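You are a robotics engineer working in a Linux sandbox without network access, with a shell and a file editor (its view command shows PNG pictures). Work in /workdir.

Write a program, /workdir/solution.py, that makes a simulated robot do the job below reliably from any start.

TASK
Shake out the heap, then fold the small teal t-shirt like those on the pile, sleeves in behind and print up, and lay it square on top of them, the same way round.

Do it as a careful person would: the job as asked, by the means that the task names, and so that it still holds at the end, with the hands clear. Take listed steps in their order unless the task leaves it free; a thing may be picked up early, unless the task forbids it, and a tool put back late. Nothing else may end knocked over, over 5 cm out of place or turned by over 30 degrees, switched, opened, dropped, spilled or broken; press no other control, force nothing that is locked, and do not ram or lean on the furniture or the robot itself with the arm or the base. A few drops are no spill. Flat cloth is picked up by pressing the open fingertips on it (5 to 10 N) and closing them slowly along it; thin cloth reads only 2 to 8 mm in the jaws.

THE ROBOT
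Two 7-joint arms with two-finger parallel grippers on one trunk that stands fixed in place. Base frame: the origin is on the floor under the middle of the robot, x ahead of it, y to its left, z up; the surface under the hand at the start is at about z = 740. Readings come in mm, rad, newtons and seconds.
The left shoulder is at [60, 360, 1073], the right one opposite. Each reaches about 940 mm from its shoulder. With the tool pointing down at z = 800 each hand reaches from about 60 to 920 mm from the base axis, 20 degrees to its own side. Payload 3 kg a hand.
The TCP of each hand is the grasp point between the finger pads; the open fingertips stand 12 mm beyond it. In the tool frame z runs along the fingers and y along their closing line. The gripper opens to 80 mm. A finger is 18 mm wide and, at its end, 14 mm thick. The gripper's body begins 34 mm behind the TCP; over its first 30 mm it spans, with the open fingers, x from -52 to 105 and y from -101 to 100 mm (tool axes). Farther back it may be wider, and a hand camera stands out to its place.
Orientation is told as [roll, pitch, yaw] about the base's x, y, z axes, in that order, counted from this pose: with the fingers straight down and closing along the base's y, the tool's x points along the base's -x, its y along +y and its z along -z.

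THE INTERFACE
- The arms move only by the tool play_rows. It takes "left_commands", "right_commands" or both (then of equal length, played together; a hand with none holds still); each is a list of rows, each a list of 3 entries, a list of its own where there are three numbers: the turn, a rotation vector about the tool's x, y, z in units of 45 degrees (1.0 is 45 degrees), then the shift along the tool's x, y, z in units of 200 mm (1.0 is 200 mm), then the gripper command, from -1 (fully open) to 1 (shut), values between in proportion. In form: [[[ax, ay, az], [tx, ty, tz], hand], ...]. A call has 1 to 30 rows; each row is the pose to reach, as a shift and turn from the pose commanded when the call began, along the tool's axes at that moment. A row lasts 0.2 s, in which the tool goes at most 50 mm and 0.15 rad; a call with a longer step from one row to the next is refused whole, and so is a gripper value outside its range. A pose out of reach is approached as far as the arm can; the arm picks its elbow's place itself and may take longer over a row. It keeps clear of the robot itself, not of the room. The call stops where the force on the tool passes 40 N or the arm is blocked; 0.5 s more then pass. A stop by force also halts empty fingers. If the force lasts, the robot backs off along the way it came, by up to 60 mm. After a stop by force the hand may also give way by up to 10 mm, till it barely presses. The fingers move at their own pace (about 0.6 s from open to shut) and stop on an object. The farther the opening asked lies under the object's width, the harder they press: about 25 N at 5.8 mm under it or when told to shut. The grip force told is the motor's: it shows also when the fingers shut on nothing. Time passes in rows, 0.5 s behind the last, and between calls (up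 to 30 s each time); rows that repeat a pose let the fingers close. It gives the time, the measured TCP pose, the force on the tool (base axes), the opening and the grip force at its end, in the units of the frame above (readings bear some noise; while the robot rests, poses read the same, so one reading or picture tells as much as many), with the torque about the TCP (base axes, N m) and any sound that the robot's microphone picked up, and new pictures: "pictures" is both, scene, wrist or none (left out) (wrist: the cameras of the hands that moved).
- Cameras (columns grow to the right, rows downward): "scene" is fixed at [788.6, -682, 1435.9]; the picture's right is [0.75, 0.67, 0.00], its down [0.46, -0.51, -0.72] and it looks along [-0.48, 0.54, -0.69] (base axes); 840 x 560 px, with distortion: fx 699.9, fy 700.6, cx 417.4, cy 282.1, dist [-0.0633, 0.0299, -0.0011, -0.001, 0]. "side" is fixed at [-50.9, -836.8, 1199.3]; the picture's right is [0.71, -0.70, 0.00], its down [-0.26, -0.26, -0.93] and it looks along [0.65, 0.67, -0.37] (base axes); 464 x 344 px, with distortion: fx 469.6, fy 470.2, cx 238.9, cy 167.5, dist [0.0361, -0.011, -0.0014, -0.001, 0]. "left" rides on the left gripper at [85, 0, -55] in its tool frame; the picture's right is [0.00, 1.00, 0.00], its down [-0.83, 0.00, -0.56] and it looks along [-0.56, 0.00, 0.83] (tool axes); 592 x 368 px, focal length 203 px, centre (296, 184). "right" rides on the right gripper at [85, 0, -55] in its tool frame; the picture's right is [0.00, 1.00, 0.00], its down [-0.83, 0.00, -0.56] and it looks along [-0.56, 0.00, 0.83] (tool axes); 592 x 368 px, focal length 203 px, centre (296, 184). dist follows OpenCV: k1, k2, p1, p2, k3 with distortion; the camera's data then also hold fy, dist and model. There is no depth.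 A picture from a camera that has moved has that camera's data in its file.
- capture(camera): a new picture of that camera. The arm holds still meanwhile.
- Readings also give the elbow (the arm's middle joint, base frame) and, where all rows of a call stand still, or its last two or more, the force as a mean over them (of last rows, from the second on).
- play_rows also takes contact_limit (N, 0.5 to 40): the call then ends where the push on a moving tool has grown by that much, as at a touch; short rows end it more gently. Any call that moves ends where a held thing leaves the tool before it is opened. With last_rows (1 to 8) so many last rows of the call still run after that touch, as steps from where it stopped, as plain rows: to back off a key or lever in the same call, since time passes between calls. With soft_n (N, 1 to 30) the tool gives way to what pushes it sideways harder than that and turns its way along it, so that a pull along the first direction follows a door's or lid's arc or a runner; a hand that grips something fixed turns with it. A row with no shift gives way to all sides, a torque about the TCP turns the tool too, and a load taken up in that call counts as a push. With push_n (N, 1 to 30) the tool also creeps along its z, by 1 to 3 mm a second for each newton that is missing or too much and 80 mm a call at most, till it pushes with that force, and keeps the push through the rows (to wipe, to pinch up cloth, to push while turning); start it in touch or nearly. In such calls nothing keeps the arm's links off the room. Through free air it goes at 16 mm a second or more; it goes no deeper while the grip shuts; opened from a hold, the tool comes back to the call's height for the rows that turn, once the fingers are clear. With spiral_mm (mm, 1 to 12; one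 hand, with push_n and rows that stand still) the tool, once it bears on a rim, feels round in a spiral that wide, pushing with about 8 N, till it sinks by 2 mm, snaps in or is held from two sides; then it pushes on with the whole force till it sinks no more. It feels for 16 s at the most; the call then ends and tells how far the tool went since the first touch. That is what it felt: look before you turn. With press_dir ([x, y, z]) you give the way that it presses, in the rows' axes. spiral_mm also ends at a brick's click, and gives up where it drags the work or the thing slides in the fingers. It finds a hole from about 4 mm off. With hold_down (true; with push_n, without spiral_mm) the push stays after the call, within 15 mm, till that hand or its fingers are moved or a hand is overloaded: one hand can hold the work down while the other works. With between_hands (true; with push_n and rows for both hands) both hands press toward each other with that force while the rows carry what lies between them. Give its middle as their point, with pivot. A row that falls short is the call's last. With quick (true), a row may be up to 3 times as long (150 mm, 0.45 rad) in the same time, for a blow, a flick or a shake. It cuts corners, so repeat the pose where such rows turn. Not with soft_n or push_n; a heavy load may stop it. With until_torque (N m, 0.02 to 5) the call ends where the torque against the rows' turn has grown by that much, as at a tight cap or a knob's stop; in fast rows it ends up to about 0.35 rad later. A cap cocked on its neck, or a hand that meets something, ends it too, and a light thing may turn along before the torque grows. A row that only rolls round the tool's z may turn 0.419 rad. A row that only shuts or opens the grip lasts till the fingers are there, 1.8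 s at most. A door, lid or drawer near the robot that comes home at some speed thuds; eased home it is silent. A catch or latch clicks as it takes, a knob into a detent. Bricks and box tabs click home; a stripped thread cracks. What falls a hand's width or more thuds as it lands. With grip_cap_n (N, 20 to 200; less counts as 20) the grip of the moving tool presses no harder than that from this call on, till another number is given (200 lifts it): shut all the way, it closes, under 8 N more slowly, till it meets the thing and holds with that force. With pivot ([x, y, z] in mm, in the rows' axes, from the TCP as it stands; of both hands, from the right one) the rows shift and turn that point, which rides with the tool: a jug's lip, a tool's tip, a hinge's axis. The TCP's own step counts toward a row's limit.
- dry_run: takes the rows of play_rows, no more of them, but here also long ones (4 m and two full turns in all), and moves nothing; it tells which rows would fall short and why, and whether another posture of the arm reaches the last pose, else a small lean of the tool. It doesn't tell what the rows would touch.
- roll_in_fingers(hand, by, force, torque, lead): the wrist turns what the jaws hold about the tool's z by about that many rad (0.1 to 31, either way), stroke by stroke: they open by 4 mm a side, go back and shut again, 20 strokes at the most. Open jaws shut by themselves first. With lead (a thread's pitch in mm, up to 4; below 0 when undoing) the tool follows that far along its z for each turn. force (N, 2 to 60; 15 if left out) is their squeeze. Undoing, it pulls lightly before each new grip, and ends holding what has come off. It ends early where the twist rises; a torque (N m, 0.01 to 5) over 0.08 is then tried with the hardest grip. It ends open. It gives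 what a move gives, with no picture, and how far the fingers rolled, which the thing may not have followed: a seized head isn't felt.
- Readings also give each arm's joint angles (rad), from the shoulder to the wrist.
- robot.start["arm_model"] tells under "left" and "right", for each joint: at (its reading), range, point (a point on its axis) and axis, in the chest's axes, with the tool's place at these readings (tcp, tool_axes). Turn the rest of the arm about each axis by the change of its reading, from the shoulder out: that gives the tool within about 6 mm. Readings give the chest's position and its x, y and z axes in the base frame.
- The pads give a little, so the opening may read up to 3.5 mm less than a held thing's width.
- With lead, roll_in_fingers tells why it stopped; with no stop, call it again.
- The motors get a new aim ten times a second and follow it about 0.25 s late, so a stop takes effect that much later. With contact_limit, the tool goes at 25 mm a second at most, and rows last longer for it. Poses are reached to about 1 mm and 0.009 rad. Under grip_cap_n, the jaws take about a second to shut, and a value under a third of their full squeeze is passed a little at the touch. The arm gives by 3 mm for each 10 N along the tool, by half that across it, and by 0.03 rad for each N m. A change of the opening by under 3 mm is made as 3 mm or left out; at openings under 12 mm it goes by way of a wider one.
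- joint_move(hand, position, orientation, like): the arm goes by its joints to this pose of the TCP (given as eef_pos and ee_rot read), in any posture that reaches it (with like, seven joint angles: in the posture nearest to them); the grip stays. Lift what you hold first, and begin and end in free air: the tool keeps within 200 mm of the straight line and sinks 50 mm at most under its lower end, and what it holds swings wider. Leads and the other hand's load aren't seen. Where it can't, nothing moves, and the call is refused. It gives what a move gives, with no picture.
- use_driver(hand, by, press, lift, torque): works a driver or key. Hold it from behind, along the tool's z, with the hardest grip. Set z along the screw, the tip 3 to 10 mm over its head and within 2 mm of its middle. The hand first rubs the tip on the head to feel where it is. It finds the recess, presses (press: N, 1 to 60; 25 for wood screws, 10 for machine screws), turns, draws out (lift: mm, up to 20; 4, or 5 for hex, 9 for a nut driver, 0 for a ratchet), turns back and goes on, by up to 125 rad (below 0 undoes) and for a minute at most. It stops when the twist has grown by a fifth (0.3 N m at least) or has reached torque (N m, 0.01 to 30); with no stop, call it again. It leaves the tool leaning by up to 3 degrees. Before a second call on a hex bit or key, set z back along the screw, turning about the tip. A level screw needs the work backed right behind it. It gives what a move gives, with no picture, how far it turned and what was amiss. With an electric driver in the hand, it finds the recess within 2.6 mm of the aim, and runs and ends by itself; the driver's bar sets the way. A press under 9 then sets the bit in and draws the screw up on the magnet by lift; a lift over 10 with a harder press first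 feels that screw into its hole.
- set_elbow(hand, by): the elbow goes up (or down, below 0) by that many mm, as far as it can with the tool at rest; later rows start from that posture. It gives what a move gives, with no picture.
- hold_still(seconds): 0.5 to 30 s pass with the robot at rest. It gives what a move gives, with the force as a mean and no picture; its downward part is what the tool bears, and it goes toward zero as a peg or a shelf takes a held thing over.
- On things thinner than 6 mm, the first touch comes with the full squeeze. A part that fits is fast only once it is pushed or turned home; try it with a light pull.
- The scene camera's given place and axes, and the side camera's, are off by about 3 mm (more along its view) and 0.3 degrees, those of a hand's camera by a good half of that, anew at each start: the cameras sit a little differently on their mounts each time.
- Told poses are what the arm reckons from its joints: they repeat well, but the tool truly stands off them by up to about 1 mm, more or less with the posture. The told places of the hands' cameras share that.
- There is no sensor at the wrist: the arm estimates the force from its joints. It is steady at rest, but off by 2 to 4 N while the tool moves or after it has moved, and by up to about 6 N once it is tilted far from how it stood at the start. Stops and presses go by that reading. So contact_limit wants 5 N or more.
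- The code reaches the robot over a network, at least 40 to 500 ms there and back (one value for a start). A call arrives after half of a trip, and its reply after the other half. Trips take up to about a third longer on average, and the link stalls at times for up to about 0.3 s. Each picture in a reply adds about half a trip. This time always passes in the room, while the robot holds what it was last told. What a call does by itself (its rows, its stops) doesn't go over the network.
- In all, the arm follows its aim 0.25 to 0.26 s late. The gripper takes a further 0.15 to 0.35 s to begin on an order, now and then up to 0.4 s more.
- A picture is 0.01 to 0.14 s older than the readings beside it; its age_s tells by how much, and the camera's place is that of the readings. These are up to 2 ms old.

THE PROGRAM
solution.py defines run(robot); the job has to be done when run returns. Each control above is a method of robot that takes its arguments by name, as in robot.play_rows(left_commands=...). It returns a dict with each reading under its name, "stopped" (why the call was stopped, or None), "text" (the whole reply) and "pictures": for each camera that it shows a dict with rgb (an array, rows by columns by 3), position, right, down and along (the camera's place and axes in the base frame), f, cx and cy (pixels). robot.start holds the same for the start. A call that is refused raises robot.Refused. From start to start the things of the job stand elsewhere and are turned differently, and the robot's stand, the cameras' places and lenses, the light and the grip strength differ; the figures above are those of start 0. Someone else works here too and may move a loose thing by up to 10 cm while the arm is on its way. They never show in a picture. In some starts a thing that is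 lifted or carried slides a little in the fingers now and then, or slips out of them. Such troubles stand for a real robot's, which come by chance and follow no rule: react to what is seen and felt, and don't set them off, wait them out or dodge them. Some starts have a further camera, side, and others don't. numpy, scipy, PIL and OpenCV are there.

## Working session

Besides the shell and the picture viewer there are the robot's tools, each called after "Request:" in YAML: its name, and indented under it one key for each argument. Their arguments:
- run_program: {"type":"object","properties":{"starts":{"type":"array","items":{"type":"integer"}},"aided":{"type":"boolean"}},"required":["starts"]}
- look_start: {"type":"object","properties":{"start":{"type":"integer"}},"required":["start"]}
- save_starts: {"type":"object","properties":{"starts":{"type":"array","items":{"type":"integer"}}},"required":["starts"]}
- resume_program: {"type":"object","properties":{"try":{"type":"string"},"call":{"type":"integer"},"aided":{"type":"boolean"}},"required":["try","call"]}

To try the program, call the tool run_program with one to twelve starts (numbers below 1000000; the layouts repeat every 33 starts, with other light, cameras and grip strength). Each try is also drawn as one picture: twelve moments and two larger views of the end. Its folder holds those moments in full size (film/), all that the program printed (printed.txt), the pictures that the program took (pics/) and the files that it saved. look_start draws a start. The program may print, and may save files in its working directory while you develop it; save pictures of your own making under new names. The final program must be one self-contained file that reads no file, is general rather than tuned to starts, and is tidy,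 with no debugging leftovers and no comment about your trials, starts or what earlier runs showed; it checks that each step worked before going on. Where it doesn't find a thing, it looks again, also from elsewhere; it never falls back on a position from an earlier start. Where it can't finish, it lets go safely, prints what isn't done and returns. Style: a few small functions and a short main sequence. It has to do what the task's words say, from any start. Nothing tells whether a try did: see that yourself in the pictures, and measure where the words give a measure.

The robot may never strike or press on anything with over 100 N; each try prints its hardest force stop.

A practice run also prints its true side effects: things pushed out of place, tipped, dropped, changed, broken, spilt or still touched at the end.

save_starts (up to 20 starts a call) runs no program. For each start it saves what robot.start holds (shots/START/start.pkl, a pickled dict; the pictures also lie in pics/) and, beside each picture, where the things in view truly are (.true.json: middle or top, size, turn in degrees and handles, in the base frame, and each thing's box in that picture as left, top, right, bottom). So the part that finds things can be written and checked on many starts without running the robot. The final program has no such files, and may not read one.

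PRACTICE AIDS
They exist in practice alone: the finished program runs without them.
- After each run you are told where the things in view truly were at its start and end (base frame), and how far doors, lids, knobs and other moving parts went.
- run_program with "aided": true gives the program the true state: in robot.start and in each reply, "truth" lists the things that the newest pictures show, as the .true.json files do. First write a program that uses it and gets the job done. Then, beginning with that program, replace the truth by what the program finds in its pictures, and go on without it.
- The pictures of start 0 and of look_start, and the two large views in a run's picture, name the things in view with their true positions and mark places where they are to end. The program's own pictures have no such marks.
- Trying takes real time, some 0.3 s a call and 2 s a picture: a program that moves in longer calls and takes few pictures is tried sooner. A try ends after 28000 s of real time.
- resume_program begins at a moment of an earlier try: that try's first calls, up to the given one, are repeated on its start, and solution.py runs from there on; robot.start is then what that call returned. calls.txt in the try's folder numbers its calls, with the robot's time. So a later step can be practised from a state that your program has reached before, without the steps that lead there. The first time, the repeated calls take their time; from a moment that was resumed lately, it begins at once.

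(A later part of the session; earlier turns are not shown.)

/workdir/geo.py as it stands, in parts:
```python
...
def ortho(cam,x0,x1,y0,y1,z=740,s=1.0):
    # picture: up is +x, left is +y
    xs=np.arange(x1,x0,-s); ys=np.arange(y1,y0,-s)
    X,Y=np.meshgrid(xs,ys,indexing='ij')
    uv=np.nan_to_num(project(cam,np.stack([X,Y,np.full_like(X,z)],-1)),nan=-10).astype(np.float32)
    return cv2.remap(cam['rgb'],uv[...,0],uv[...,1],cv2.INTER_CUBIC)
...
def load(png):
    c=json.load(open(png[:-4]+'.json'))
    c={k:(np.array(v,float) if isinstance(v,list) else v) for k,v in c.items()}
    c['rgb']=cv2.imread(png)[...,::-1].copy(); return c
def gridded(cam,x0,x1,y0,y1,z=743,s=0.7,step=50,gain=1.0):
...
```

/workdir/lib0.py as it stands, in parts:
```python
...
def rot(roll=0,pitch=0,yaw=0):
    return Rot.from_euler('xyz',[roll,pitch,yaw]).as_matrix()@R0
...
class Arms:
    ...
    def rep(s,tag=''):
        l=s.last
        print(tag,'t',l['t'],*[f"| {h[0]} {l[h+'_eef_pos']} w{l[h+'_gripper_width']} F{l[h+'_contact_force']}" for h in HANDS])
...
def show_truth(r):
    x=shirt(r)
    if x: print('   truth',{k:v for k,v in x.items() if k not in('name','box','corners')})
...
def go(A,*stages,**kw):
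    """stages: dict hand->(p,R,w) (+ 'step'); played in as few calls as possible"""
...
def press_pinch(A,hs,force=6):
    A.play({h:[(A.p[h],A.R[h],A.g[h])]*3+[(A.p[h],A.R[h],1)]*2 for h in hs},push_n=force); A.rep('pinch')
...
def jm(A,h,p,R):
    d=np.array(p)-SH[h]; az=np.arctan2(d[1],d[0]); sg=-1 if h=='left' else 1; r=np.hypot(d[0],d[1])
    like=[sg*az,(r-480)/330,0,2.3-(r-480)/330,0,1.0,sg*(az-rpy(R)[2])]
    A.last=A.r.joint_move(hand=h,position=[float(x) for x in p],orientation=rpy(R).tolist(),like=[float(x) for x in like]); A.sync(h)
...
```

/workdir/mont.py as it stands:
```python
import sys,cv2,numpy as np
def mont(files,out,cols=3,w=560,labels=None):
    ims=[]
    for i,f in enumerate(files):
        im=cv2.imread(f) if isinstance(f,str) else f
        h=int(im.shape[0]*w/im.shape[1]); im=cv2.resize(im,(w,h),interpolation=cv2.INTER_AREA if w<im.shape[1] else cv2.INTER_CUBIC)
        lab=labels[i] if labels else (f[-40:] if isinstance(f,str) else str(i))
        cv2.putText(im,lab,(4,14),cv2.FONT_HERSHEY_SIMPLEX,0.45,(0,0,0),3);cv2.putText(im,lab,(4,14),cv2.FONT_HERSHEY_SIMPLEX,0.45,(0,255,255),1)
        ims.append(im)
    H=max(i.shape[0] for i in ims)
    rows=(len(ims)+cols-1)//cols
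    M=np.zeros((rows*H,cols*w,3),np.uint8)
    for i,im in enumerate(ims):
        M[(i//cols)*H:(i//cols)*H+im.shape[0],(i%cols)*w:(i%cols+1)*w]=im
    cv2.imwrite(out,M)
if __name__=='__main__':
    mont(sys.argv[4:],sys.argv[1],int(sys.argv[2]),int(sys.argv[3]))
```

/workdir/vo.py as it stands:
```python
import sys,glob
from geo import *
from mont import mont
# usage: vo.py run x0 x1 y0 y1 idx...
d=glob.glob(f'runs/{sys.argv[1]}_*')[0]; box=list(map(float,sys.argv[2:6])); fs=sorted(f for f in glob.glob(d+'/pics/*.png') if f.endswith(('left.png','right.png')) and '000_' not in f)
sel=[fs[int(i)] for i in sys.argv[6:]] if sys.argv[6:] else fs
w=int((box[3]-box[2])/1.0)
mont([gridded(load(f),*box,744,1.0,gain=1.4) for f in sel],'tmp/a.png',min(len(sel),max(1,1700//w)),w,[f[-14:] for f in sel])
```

View /workdir/tmp/a.png

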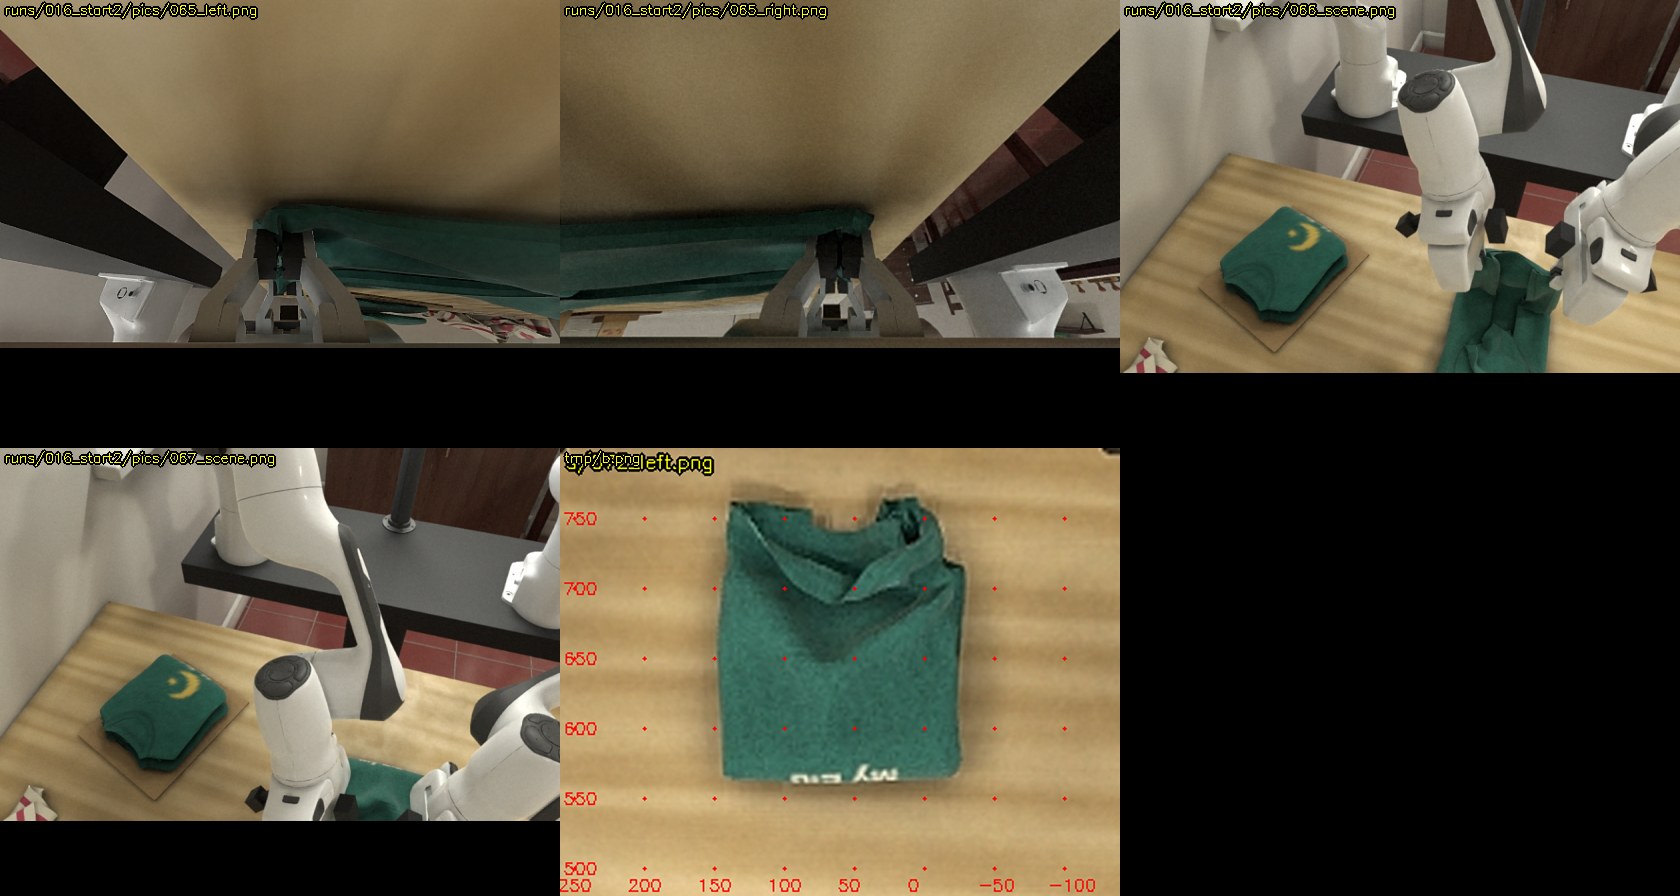

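```bash
cd /workdir; cat >> lib0.py <<'E'
def transfer(A,edge,pile,dl,w=60,inside=20,force=10):
    h='right'
    jm(A,'left',[420,330,1020],rot(0,0,0))
    p=np.array([edge[0]+inside,edge[1]]); R=rot(0,0,np.pi/2)
    jm(A,h,[*p,900],R)
    go(A,{h:([*p,810],R,w)},{h:([*p,785],)},{h:([*p,775],)},{})
    press_pinch(A,[h],force); A.r.capture(camera=h)
    go(A,{h:([p[0]+50,p[1],870],)},{h:([p[0]+90,p[1],1010],)},{},pictures='scene'); A.rep('up')
    d=np.array([np.cos(dl),np.sin(dl)]); pile=np.array(pile,float)
    R1=rot(0,0,-np.pi/2+dl); s=pile+d*105; e=pile-d*85
    mid=(A.p[h][:2]+s)/2
    go(A,{h:([*mid,1010],rot(0,0,dl/2))},{h:([*s,1000],R1)},{},{},pictures='scene'); A.rep('turned')
    go(A,{h:([*(pile+d*10),915],),'step':25},pictures='scene')
    go(A,{h:([*e,815],rot(-0.35,0,-np.pi/2+dl)),'step':25},{},pictures='both'); A.rep('laid')
    go(A,{h:(None,None,40)},{h:([*(e-d*15),870],)},{h:(None,None,80)})
    jm(A,h,[pile[0]-20,pile[1],960],rot(0,0.35,0)); r=A.r.capture(camera=h); show_truth(r); A.r.capture(camera='scene')
E
cat > exp.py <<'E'
def run(robot):
    A=Arms(robot)
    transfer(A,(565,58),(575,-331),np.radians(-19))
E
cat lib0.py exp.py > solution.py
```

```text
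(no output)
```

Request:
resume_program:
  try: "016_start2"
  call: 51
  aided: true

```text
start 2: the program ran to its end; ended at 160 s after 13 calls; force stops 0; side effects: none; picture: runs/017_start2/film.png
truly, at the start (base frame, mm): small teal t-shirt middle [627.0, -49.0, 774.0], its own corners (two of the hem, then the upper outer ends) [[723.0, -16.0, 743.0], [631.0, -14.0, 741.0], [557.0, 23.0, 744.0], [661.0, -145.0, 741.0]], the middle of its top edge [532.0, -90.0, 751.0], 23% lying open; folded teal t-shirt middle [575.0, -331.0, 774.0], turned -109.0 degrees; folded teal t-shirt middle [579.0, -328.0, 754.0], turned -111.0 degrees; shirt board middle [581.0, -329.0, 742.0], turned -110.0 degrees
truly, at the end (base frame, mm): small teal t-shirt middle [542.0, -323.0, 802.0], its own corners (two of the hem, then the upper outer ends) [[634.0, -316.0, 791.0], [612.0, -376.0, 789.0], [563.0, -281.0, 795.0], [547.0, -371.0, 811.0]], the middle of its top edge [631.0, -366.0, 801.0], 23% lying open; folded teal t-shirt middle [583.0, -333.0, 774.0], turned -109.0 degrees; folded teal t-shirt middle [586.0, -330.0, 754.0], turned -111.0 degrees; shirt board middle [583.0, -329.0, 742.0], turned -110.0 degrees; flowered tea towel middle [904.0, -441.0, 760.0], its own corners [[1024.0, -444.0, 741.0], [942.0, -388.0, 741.0], [788.0, -488.0, 741.0], [873.0, -387.0, 769.0]], 17% lying open
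pinch t 141.2 | l [420.1, 330.1, 1020.1] w79.9 F[-1.2, -0.5, -1.5] | r [587.0, 58.8, 759.7] w4.4 F[3.4, 0.3, 9.3]
up t 143.7 | l [420.3, 330.0, 1020.1] w79.9 F[-1.7, 1.4, -2.0] | r [674.5, 57.6, 1003.4] w4.4 F[1.5, -1.6, -1.9]
turned t 150.0 | l [420.3, 330.1, 1020.1] w79.9 F[-1.7, -1.0, -0.5] | r [674.3, -364.6, 995.4] w4.1 F[1.9, -0.9, -1.4]
laid t 154.0 | l [420.2, 330.2, 1020.1] w79.9 F[-1.2, -1.9, -1.3] | r [494.2, -304.8, 811.4] w4.1 F[0.5, -1.6, 0.6]
   truth {'centre': [542.0, -323.0, 802.0], 'top_z': 844.0, 'own_corners': [[634.0, -316.0, 791.0], [612.0, -376.0, 789.0], [563.0, -281.0, 795.0], [547.0, -371.0, 811.0]], 'lies_open': 0.23, 'neck': [631.0, -366.0, 801.0]}
```

```bash
cd /workdir; python3 mont.py tmp/a.png 4 470 $(ls runs/017_start2/pics/*.png | tail -8)
```

```text
(no output)
```

View /workdir/tmp/a.png

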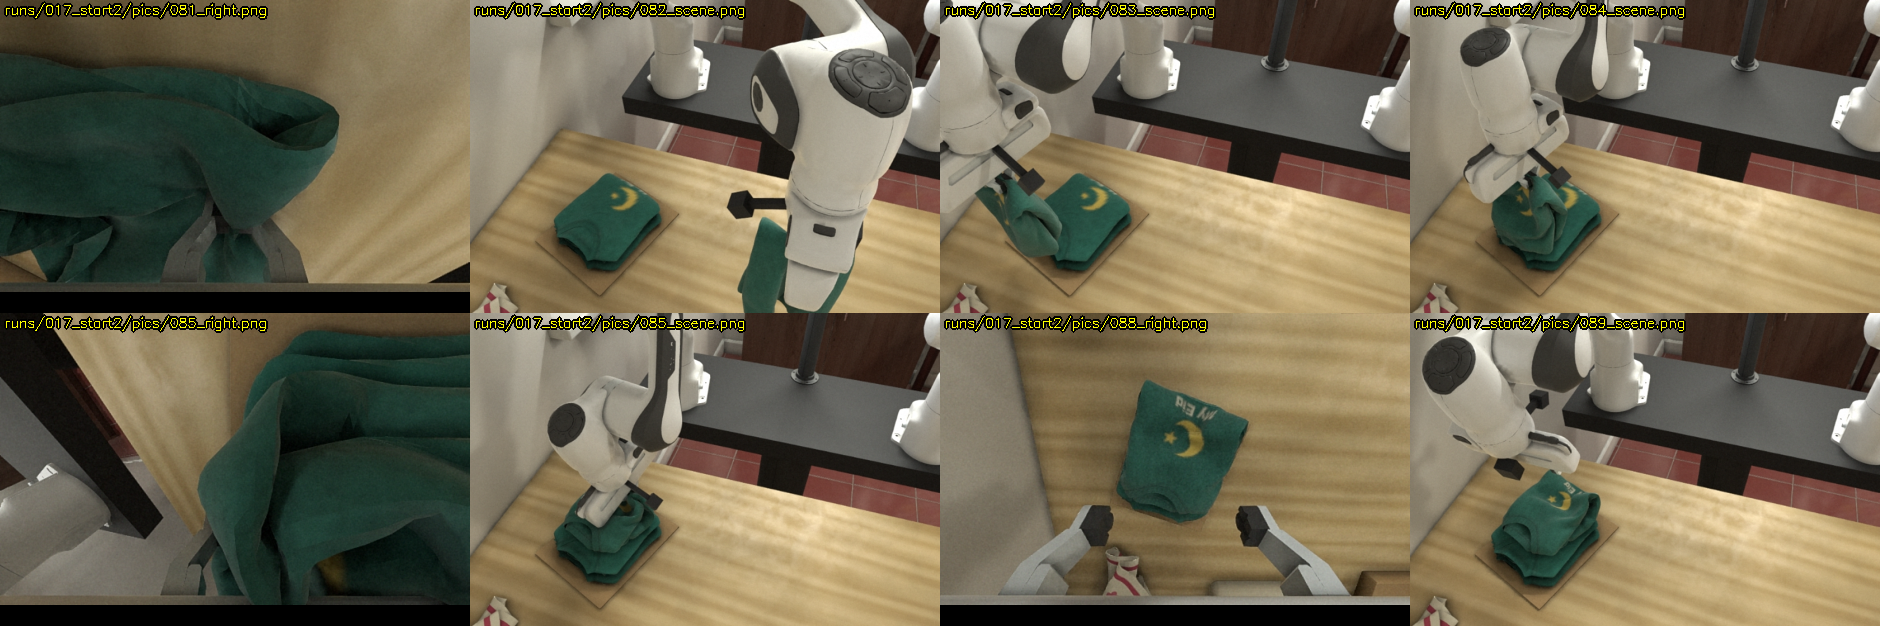

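```bash
cd /workdir; python3 - <<'E'
import cv2,numpy as np
from geo import *
from mont import mont
f=cv2.imread('runs/017_start2/film.png'); print(f.shape)
c=load('runs/017_start2/pics/088_right.png')
a=gridded(c,420,720,-490,-170,805,0.6,gain=1.4)
b=cv2.imread('runs/017_start2/pics/089_scene.png')[230:540,60:400]
mont([a,b,f[f.shape[0]*3//5:,f.shape[1]//2:]],'tmp/a.png',3,540,['','',''])
E
```

```text
(1000, 1280, 3)
```

View /workdir/tmp/a.png

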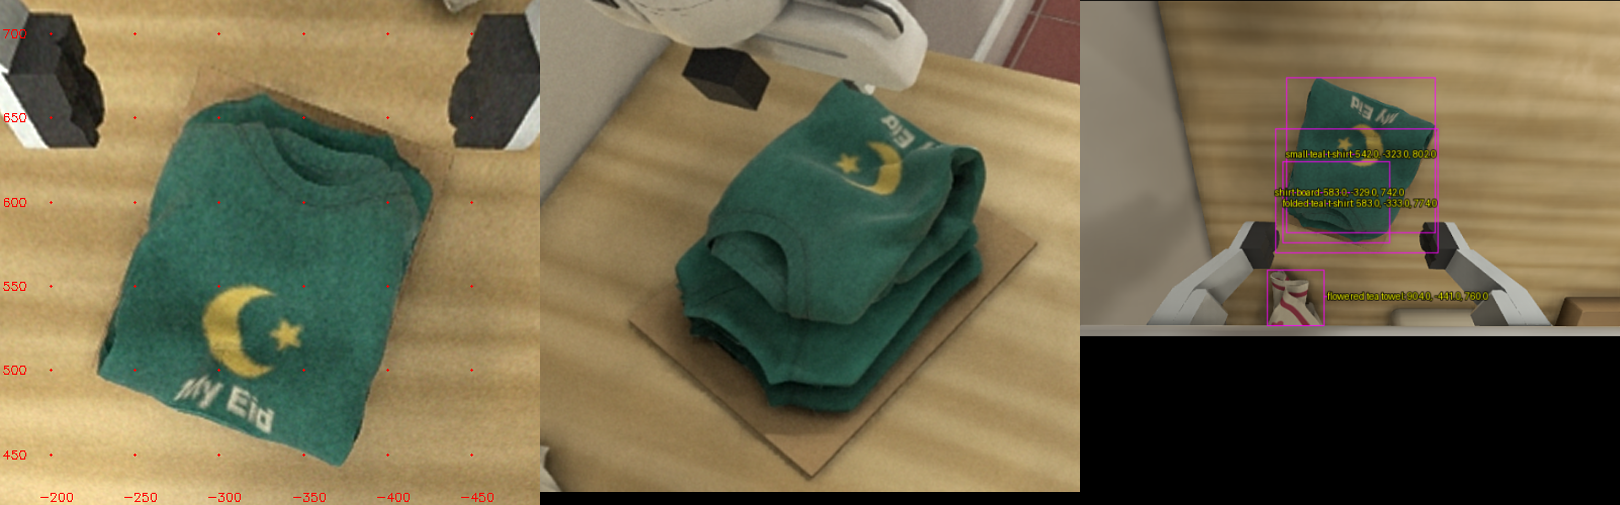

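```bash
cd /workdir
python3 - <<'E'
from geo import *
from mont import mont
import glob
ims=[];M=None
for f in sorted(glob.glob('runs/004_start3/pics/00[2-7]_right.png')):
    c=load(f); o=ortho(c,340,640,-240,60,743,0.75).astype(float)
    t=(o[...,1]-o[...,0])/(o[...,1]+o[...,0]+1)
    ims.append(gridded(c,340,640,-240,60,743,0.75,gain=1.5))
mont([ims[0],ims[2],ims[3],ims[4]],'tmp/a.png',4,400)
E
```

```text
(no output)
```

View /workdir/tmp/a.png

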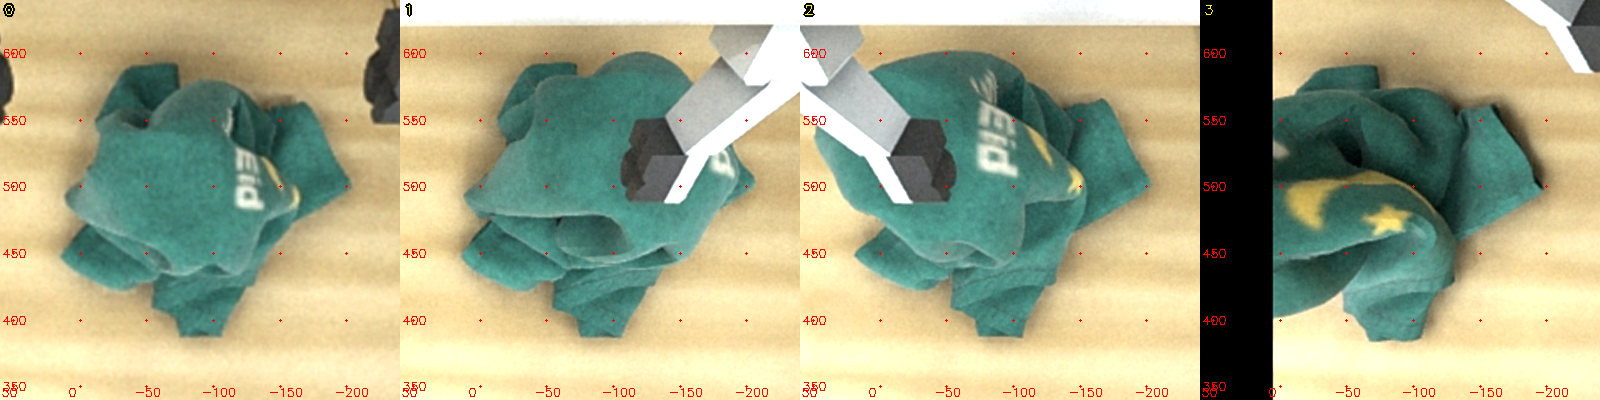

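```bash
cd /workdir; ls; cat lib0.py; echo ------; cat exp.py; echo ------; cat geo.py
```

```text
exp.py
geo.py
lib0.py
mont.py
pics
runs
shots
solution.py
start0
summ.py
summ2.py
tmp
vo.py
import numpy as np, cv2, pickle, time
from scipy.spatial.transform import Rotation as Rot
R0=np.diag([-1.,1.,-1.])
HANDS=('left','right')
def rot(roll=0,pitch=0,yaw=0):
    return Rot.from_euler('xyz',[roll,pitch,yaw]).as_matrix()@R0
def rpy(R): return Rot.from_matrix(R@R0).as_euler('xyz')
def gcmd(w): return float(np.clip(1-w/40,-1,1))
class Arms:
    def __init__(s,robot):
        s.r=robot; s.last=robot.start; s.p={}; s.R={}; s.g={}
        for h in HANDS:
            s.sync(h); w=robot.start[h+'_gripper_width']; s.g[h]=gcmd(w) if w>15 else 1.0
        s.n=0
    def sync(s,h):
        s.p[h]=np.array(s.last[h+'_eef_pos'],float); s.R[h]=rot(*s.last[h+'_ee_rot'])
    def play(s,paths,**kw):
        """paths: hand -> list of (p,R,g)"""
        n=max(len(v) for v in paths.values())
        paths={h:v+[v[-1]]*(n-len(v)) for h,v in paths.items()}
        pics=kw.pop('pictures',None)
        for i in range(0,n,30):
            a={}
            for h,v in paths.items():
                a[h+'_commands']=[[(Rot.from_matrix(s.R[h].T@R).as_rotvec()/(np.pi/4)).tolist(),(s.R[h].T@(np.asarray(p)-s.p[h])/200).tolist(),float(g)] for p,R,g in v[i:i+30]]
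            if pics and i+30>=n: a['pictures']=pics
            s.last=s.r.play_rows(**a,**kw)
            for h,v in paths.items():
                p,R,g=v[i:i+30][-1]; s.p[h]=np.array(p,float); s.R[h]=R; s.g[h]=g
                if 'push_n' not in kw and np.linalg.norm(s.p[h]-s.last[h+'_eef_pos'])>8:
                    print('SHORT',h,s.p[h],{k:v for k,v in s.last.items() if k not in('pictures','truth','text')},s.last['text'][:500]); raise SystemExit
                if s.last['stopped'] or 'push_n' in kw: s.sync(h)
            if s.last['stopped']:
                print('stopped:',s.last['stopped']); break
        return s.last
    def move(s,step=45,rstep=0.14,hold=0,**kw):
        t={h:kw.pop(h) for h in HANDS if h in kw}
        n=1; T={}
        for h,v in t.items():
            p,R,g=(list(v)+[None,None])[:3]
            p=s.p[h] if p is None else np.array(p,float); R=s.R[h] if R is None else R; g=s.g[h] if g is None else g
            rv=Rot.from_matrix(s.R[h].T@R).as_rotvec(); T[h]=(p,rv,g)
            n=max(n,int(np.ceil(np.linalg.norm(p-s.p[h])/step)),int(np.ceil(np.linalg.norm(rv)/rstep)))
        paths={h:[(s.p[h]+(p-s.p[h])*k/n,s.R[h]@Rot.from_rotvec(rv*k/n).as_matrix(),g) for k in list(range(1,n+1))+[n]*hold] for h,(p,rv,g) in T.items()}
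        return s.play(paths,**kw)
    def snap(s,*cams,tag=''):
        out={}
        for c in cams:
            r=s.r.capture(camera=c); out[c]=r['pictures'][c]
            if r.get('truth'): show_truth(r)
        return out
    def rep(s,tag=''):
        l=s.last
        print(tag,'t',l['t'],*[f"| {h[0]} {l[h+'_eef_pos']} w{l[h+'_gripper_width']} F{l[h+'_contact_force']}" for h in HANDS])
def shirt(r):
    t=r.get('truth')
    if isinstance(t,dict): t=t.get('things')
    for x in t or []:
        if x['name'].startswith('small'): return x
def show_truth(r):
    x=shirt(r)
    if x: print('   truth',{k:v for k,v in x.items() if k not in('name','box','corners')})
def pinch(A,t,w=40,z=752,force=7,n=6):
    """t: hand -> (xy,R)"""
    A.move(**{h:([p[0],p[1],z+60],R,gcmd(w)) for h,(p,R) in t.items()})
    A.move(step=25,**{h:([p[0],p[1],z+4],R) for h,(p,R) in t.items()}); A.rep('down')
    A.play({h:[(A.p[h],A.R[h],gcmd(w))]*4+[(A.p[h],A.R[h],gcmd(w*(1-k/n))) for k in range(1,n+1)]+[(A.p[h],A.R[h],1)]*2 for h in t},push_n=force); A.rep('pinch')
def T(A,tag=''):
    A.rep(tag)
def ctool(R,p,along,right=None):
    pass
def nip(A,t,z,w=40,n=3,hover=35):
    A.move(**{h:([p[0],p[1],z+hover],R,gcmd(w)) for h,(p,R) in t.items()})
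    A.move(step=15,hold=1,**{h:([p[0],p[1],z],R) for h,(p,R) in t.items()}); A.rep('down')
    A.play({h:[(A.p[h],A.R[h],1)]*2 for h in t}); A.rep('nip')
def arc(p0,p1,H,R0_,R1_,n=10,g=1):
    rv=Rot.from_matrix(R0_.T@R1_).as_rotvec(); out=[]
    p0=np.array(p0,float);p1=np.array(p1,float)
    for k in range(1,n+1):
        a=np.pi*k/n; u=(1-np.cos(a))/2
        out.append((p0+(p1-p0)*u+[0,0,H*np.sin(a)],R0_@Rot.from_rotvec(rv*k/n).as_matrix(),g))
    return out
def seg(a,b,step=45,rstep=0.14):
    (p0,Ra,_),(p1,Rb,g)=a,b
    p0=np.array(p0,float);p1=np.array(p1,float); rv=Rot.from_matrix(Ra.T@Rb).as_rotvec()
    n=max(1,int(np.ceil(np.linalg.norm(p1-p0)/step)),int(np.ceil(np.linalg.norm(rv)/rstep)))
    return n,p0,p1,Ra,rv,g
def go(A,*stages,**kw):
    """stages: dict hand->(p,R,w) (+ 'step'); played in as few calls as possible"""
    hs=[h for h in HANDS if any(h in s for s in stages)]
    cur={h:(A.p[h],A.R[h],A.g[h]) for h in hs}; paths={h:[] for h in hs}
    for s in stages:
        S={}
        for h in hs:
            p,R,w=(list(s.get(h,()))+[None]*3)[:3]
            t=(cur[h][0] if p is None else np.array(p,float),cur[h][1] if R is None else R,cur[h][2] if w is None else gcmd(w))
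            S[h]=seg(cur[h],t,s.get('step',48)); cur[h]=t
        n=max(v[0] for v in S.values())
        for h,(_,p0,p1,Ra,rv,g) in S.items():
            paths[h]+=[(p0+(p1-p0)*k/n,Ra@Rot.from_rotvec(rv*k/n).as_matrix(),g) for k in range(1,n+1)]
    return A.play(paths,**kw)
PARK={'left':([380,400,1020],rot()),'right':([380,-380,1020],rot())}
def other(h): return 'left' if h=='right' else 'right'
def press_pinch(A,hs,force=6):
    A.play({h:[(A.p[h],A.R[h],A.g[h])]*3+[(A.p[h],A.R[h],1)]*2 for h in hs},push_n=force); A.rep('pinch')
def arcs(t,H,n=7):
    out=[]
    for k in range(1,n+1):
        a=np.pi*k/n; u=(1-np.cos(a))/2
        out.append({h:(np.array(p0)+(np.array(p1)-p0)*u+[0,0,H*np.sin(a)],) for h,(p0,p1) in t.items()})
    return out
def up(A,hs,d): return {h:(A.p[h]+[0,0,d],) for h in hs}
def look(A,c,h='left',H=1080):
    go(A,{other(h):PARK[other(h)],h:([c[0]+15,c[1],H],rot(0,0.35,0),80)},{h:()})
    r=A.r.capture(camera=h)
    for k in HANDS: A.sync(k)
    A.rep('look'); show_truth(r); s=shirt(r)
    return np.array(s['own_corners'],float),np.array(s['neck'],float)
def fold1(A,h,p,q,R,H,w=34,z=754,zq=768,R1=None):
    R1=R if R1 is None else R1
    go(A,{other(h):PARK[other(h)],h:([*p,800],R,w)},{h:([*p,z+8],)},{h:([*p,z],)},{},{h:(None,None,0)}); A.rep('nip')
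    n=7 if H>40 else 5
    st=arcs({h:([*p,z],[*q,zq])},H,n)
    rv=Rot.from_matrix(R.T@R1).as_rotvec()
    for k,s in enumerate(st): s[h]=(s[h][0],R@Rot.from_rotvec(rv*(k+1)/n).as_matrix())
    go(A,*st,{},{h:(None,None,26)},{h:([*q,840],)})
def turned(st,h,R,R1):
    rv=Rot.from_matrix(R.T@R1).as_rotvec(); n=len(st)
    for k,s in enumerate(st): s[h]=(s[h][0],R@Rot.from_rotvec(rv*(k+1)/n).as_matrix())
def descend(A,t,z,w,pics=None):
    st=[{h:([*p,z+45],R,w) for h,(p,R) in t.items()}]+[{h:([*p,z+d],) for h,(p,R) in t.items()} for d in (18,7,3,0,0)]
    if len(t)==1: st[0][other(list(t)[0])]=PARK[other(list(t)[0])]
    go(A,*st); A.rep('down')
    go(A,{h:(None,None,0) for h in t},{},**({'pictures':pics} if pics else {})); A.rep('nip')
def fold2(A,h,p,q,R,H,w=34,z=754,zq=768,R1=None):
    R1=R if R1 is None else R1
    descend(A,{h:(p,R)},z,w)
    st=arcs({h:([*p,z],[*q,zq])},H,8 if H>40 else 5); turned(st,h,R,R1)
    go(A,*st,{},{h:(None,None,26)},{h:([*q,840],)})
SH={'left':np.array([60,360,1073.]),'right':np.array([60,-360,1073.])}
def jm(A,h,p,R):
    d=np.array(p)-SH[h]; az=np.arctan2(d[1],d[0]); sg=-1 if h=='left' else 1; r=np.hypot(d[0],d[1])
    like=[sg*az,(r-480)/330,0,2.3-(r-480)/330,0,1.0,sg*(az-rpy(R)[2])]
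    A.last=A.r.joint_move(hand=h,position=[float(x) for x in p],orientation=rpy(R).tolist(),like=[float(x) for x in like]); A.sync(h)
def look(A,c,h='left',H=1080):
    o=other(h)
    if np.linalg.norm(A.p[o]-PARK[o][0])>20: jm(A,o,*PARK[o])
    jm(A,h,[c[0]+15,c[1],H],rot(0,0.35,0))
    r=A.r.capture(camera=h)
    A.rep('look'); print(A.last[h+'_joint angles']); show_truth(r); s=shirt(r)
    return np.array(s['own_corners'],float),np.array(s['neck'],float)
def transfer(A,edge,pile,dl,w=60,inside=20,force=10):
    h='right'
    jm(A,'left',[420,330,1020],rot(0,0,0))
    p=np.array([edge[0]+inside,edge[1]]); R=rot(0,0,np.pi/2)
    jm(A,h,[*p,900],R)
    go(A,{h:([*p,810],R,w)},{h:([*p,785],)},{h:([*p,775],)},{})
    press_pinch(A,[h],force); A.r.capture(camera=h)
    go(A,{h:([p[0]+50,p[1],870],)},{h:([p[0]+90,p[1],1010],)},{},pictures='scene'); A.rep('up')
    d=np.array([np.cos(dl),np.sin(dl)]); pile=np.array(pile,float)
    R1=rot(0,0,-np.pi/2+dl); s=pile+d*105; e=pile-d*85
    mid=(A.p[h][:2]+s)/2
    go(A,{h:([*mid,1010],rot(0,0,dl/2))},{h:([*s,1000],R1)},{},{},pictures='scene'); A.rep('turned')
    go(A,{h:([*(pile+d*10),915],),'step':25},pictures='scene')
    go(A,{h:([*e,815],rot(-0.35,0,-np.pi/2+dl)),'step':25},{},pictures='both'); A.rep('laid')
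    go(A,{h:(None,None,40)},{h:([*(e-d*15),870],)},{h:(None,None,80)})
    jm(A,h,[pile[0]-20,pile[1],960],rot(0,0.35,0)); r=A.r.capture(camera=h); show_truth(r); A.r.capture(camera='scene')
------
def run(robot):
    A=Arms(robot)
    transfer(A,(565,58),(575,-331),np.radians(-19))
------
import numpy as np, cv2
def project(cam,P):
    P=np.asarray(P,float); d=P-cam['position']
    x=d@cam['right']; y=d@cam['down']; z=d@cam['along']
    zz=np.where(z>1,z,np.nan)
    a=x/zz;b=y/zz
    k=cam.get('dist')
    if k is not None:
        r2=a*a+b*b; g=1+k[0]*r2+k[1]*r2**2+k[4]*r2**3
        a,b=a*g+2*k[2]*a*b+k[3]*(r2+2*a*a), b*g+k[2]*(r2+2*b*b)+2*k[3]*a*b
    return np.stack([cam['cx']+cam['f']*a,cam['cy']+cam.get('fy',cam['f'])*b],-1)
def ortho(cam,x0,x1,y0,y1,z=740,s=1.0):
    # picture: up is +x, left is +y
    xs=np.arange(x1,x0,-s); ys=np.arange(y1,y0,-s)
    X,Y=np.meshgrid(xs,ys,indexing='ij')
    uv=np.nan_to_num(project(cam,np.stack([X,Y,np.full_like(X,z)],-1)),nan=-10).astype(np.float32)
    return cv2.remap(cam['rgb'],uv[...,0],uv[...,1],cv2.INTER_CUBIC)
import json
def load(png):
    c=json.load(open(png[:-4]+'.json'))
    c={k:(np.array(v,float) if isinstance(v,list) else v) for k,v in c.items()}
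    c['rgb']=cv2.imread(png)[...,::-1].copy(); return c
def gridded(cam,x0,x1,y0,y1,z=743,s=0.7,step=50,gain=1.0):
    o=ortho(cam,x0,x1,y0,y1,z,s)[...,::-1]; o=np.clip(o*gain,0,255).astype(np.uint8).copy()
    for x in range(int(np.ceil(x0/step))*step,int(x1),step):
        r=int((x1-x)/s); cv2.putText(o,str(x),(2,r+4),0,0.4,(0,0,255))
        for y in range(int(np.ceil(y0/step))*step,int(y1),step):
            cv2.circle(o,(int((y1-y)/s),r),1,(0,0,255),-1)
    for y in range(int(np.ceil(y0/step))*step,int(y1),step):
        cv2.putText(o,str(y),(int((y1-y)/s)-12,o.shape[0]-4),0,0.4,(0,0,255))
    return o
```

```bash
cd /workdir; cat mont.py; cat vo.py; ls runs; cat shots/2/pics/*scene*.true.json | head -80; ls shots/2 shots/2/pics
```

```text
import sys,cv2,numpy as np
def mont(files,out,cols=3,w=560,labels=None):
    ims=[]
    for i,f in enumerate(files):
        im=cv2.imread(f) if isinstance(f,str) else f
        h=int(im.shape[0]*w/im.shape[1]); im=cv2.resize(im,(w,h),interpolation=cv2.INTER_AREA if w<im.shape[1] else cv2.INTER_CUBIC)
        lab=labels[i] if labels else (f[-40:] if isinstance(f,str) else str(i))
        cv2.putText(im,lab,(4,14),cv2.FONT_HERSHEY_SIMPLEX,0.45,(0,0,0),3);cv2.putText(im,lab,(4,14),cv2.FONT_HERSHEY_SIMPLEX,0.45,(0,255,255),1)
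        ims.append(im)
    H=max(i.shape[0] for i in ims)
    rows=(len(ims)+cols-1)//cols
    M=np.zeros((rows*H,cols*w,3),np.uint8)
    for i,im in enumerate(ims):
        M[(i//cols)*H:(i//cols)*H+im.shape[0],(i%cols)*w:(i%cols+1)*w]=im
    cv2.imwrite(out,M)
if __name__=='__main__':
    mont(sys.argv[4:],sys.argv[1],int(sys.argv[2]),int(sys.argv[3]))
import sys,glob
from geo import *
from mont import mont
# usage: vo.py run x0 x1 y0 y1 idx...
d=glob.glob(f'runs/{sys.argv[1]}_*')[0]; box=list(map(float,sys.argv[2:6])); fs=sorted(f for f in glob.glob(d+'/pics/*.png') if f.endswith(('left.png','right.png')) and '000_' not in f)
sel=[fs[int(i)] for i in sys.argv[6:]] if sys.argv[6:] else fs
w=int((box[3]-box[2])/1.0)
mont([gridded(load(f),*box,744,1.0,gain=1.4) for f in sel],'tmp/a.png',min(len(sel),max(1,1700//w)),w,[f[-14:] for f in sel])
003_start1
004_start3
005_start3
006_start3
007_start3
008_start3
009_start2
010_start2
011_start2
012_start2
013_start2
014_start2
015_start2
016_start2
017_start2
{"time_s": 0.0, "things": [{"name": "small teal t-shirt", "centre": [627.0, -49.0, 774.0], "corners": [[532.0, -96.0, 743.0], [662.0, -163.0, 748.0], [712.0, 15.0, 749.0], [563.0, 33.0, 755.0]], "top_z": 856.0, "own_corners": [[723.0, -16.0, 743.0], [631.0, -14.0, 741.0], [557.0, 23.0, 744.0], [661.0, -145.0, 741.0]], "lies_open": 0.23, "neck": [532.0, -90.0, 751.0], "box": [352, 415, 549, 573]}, {"name": "folded teal t-shirt", "centre": [575.0, -331.0, 774.0], "size": [180.0, 199.0, 20.0], "yaw": -109.0, "tilt": 0, "foot_top_z": [764.0, 785.0], "box": [149, 309, 340, 470]}, {"name": "folded teal t-shirt", "centre": [579.0, -328.0, 754.0], "size": [180.0, 199.0, 20.0], "yaw": -111.0, "tilt": 0, "foot_top_z": [741.0, 766.0], "box": [154, 380, 343, 486]}, {"name": "shirt board",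 "centre": [581.0, -329.0, 742.0], "size": [200.0, 240.0, 4.0], "yaw": -110.0, "tilt": 0, "foot_top_z": [740.0, 744.0], "box": [115, 308, 374, 532]}]}shots/2:
pics
start.pkl

shots/2/pics:
000_left.json
000_left.png
000_left.true.json
000_right.json
000_right.png
000_right.true.json
000_scene.json
000_scene.png
000_scene.true.json
000_side.json
000_side.png
000_side.true.json
```

View /workdir/start0/pics/000_scene.png

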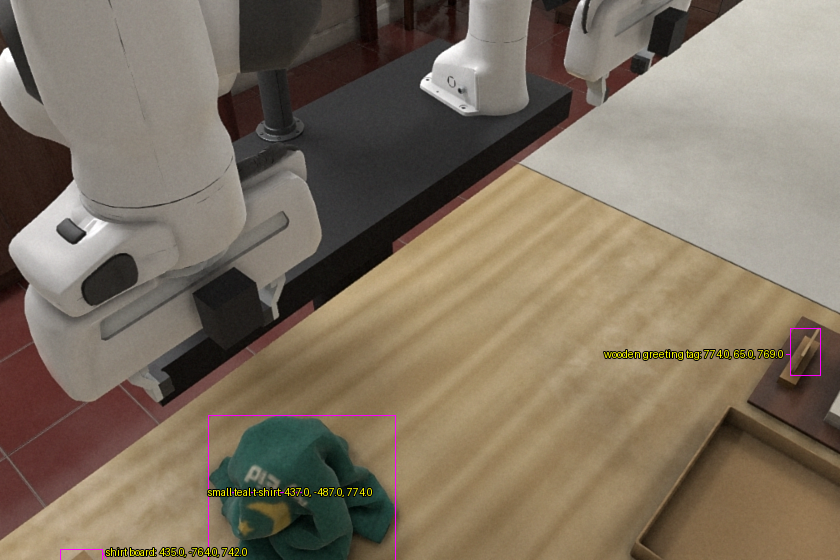

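```bash
cd /workdir; ls runs/017_start2 runs/017_start2/pics runs/016_start2/pics runs/015_start2/pics; cat runs/017_start2/printed.txt; nproc; free -g
```

```text
runs/015_start2/pics:
042_right.json
042_right.png
052_left.json
052_left.png
060_right.json
060_right.png

runs/016_start2/pics:
061_right.json
061_right.png
065_left.json
065_left.png
065_right.json
065_right.png
066_scene.json
066_scene.png
067_scene.json
067_scene.png
072_left.json
072_left.png

runs/017_start2:
calls.txt
film
film.png
pics
printed.txt
solution.py

runs/017_start2/pics:
075_left.json
075_left.png
081_right.json
081_right.png
082_scene.json
082_scene.png
083_scene.json
083_scene.png
084_scene.json
084_scene.png
085_right.json
085_right.png
085_scene.json
085_scene.png
088_right.json
088_right.png
089_scene.json
089_scene.png
pinch t 141.2 | l [420.1, 330.1, 1020.1] w79.9 F[-1.2, -0.5, -1.5] | r [587.0, 58.8, 759.7] w4.4 F[3.4, 0.3, 9.3]
up t 143.7 | l [420.3, 330.0, 1020.1] w79.9 F[-1.7, 1.4, -2.0] | r [674.5, 57.6, 1003.4] w4.4 F[1.5, -1.6, -1.9]
turned t 150.0 | l [420.3, 330.1, 1020.1] w79.9 F[-1.7, -1.0, -0.5] | r [674.3, -364.6, 995.4] w4.1 F[1.9, -0.9, -1.4]
laid t 154.0 | l [420.2, 330.2, 1020.1] w79.9 F[-1.2, -1.9, -1.3] | r [494.2, -304.8, 811.4] w4.1 F[0.5, -1.6, 0.6]
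   truth {'centre': [542.0, -323.0, 802.0], 'top_z': 844.0, 'own_corners': [[634.0, -316.0, 791.0], [612.0, -376.0, 789.0], [563.0, -281.0, 795.0], [547.0, -371.0, 811.0]], 'lies_open': 0.23, 'neck': [631.0, -366.0, 801.0]}
2
               total        used        free      shared  buff/cache   available
Mem:               3           0           3           0           0           3
Swap:              0           0           0
```

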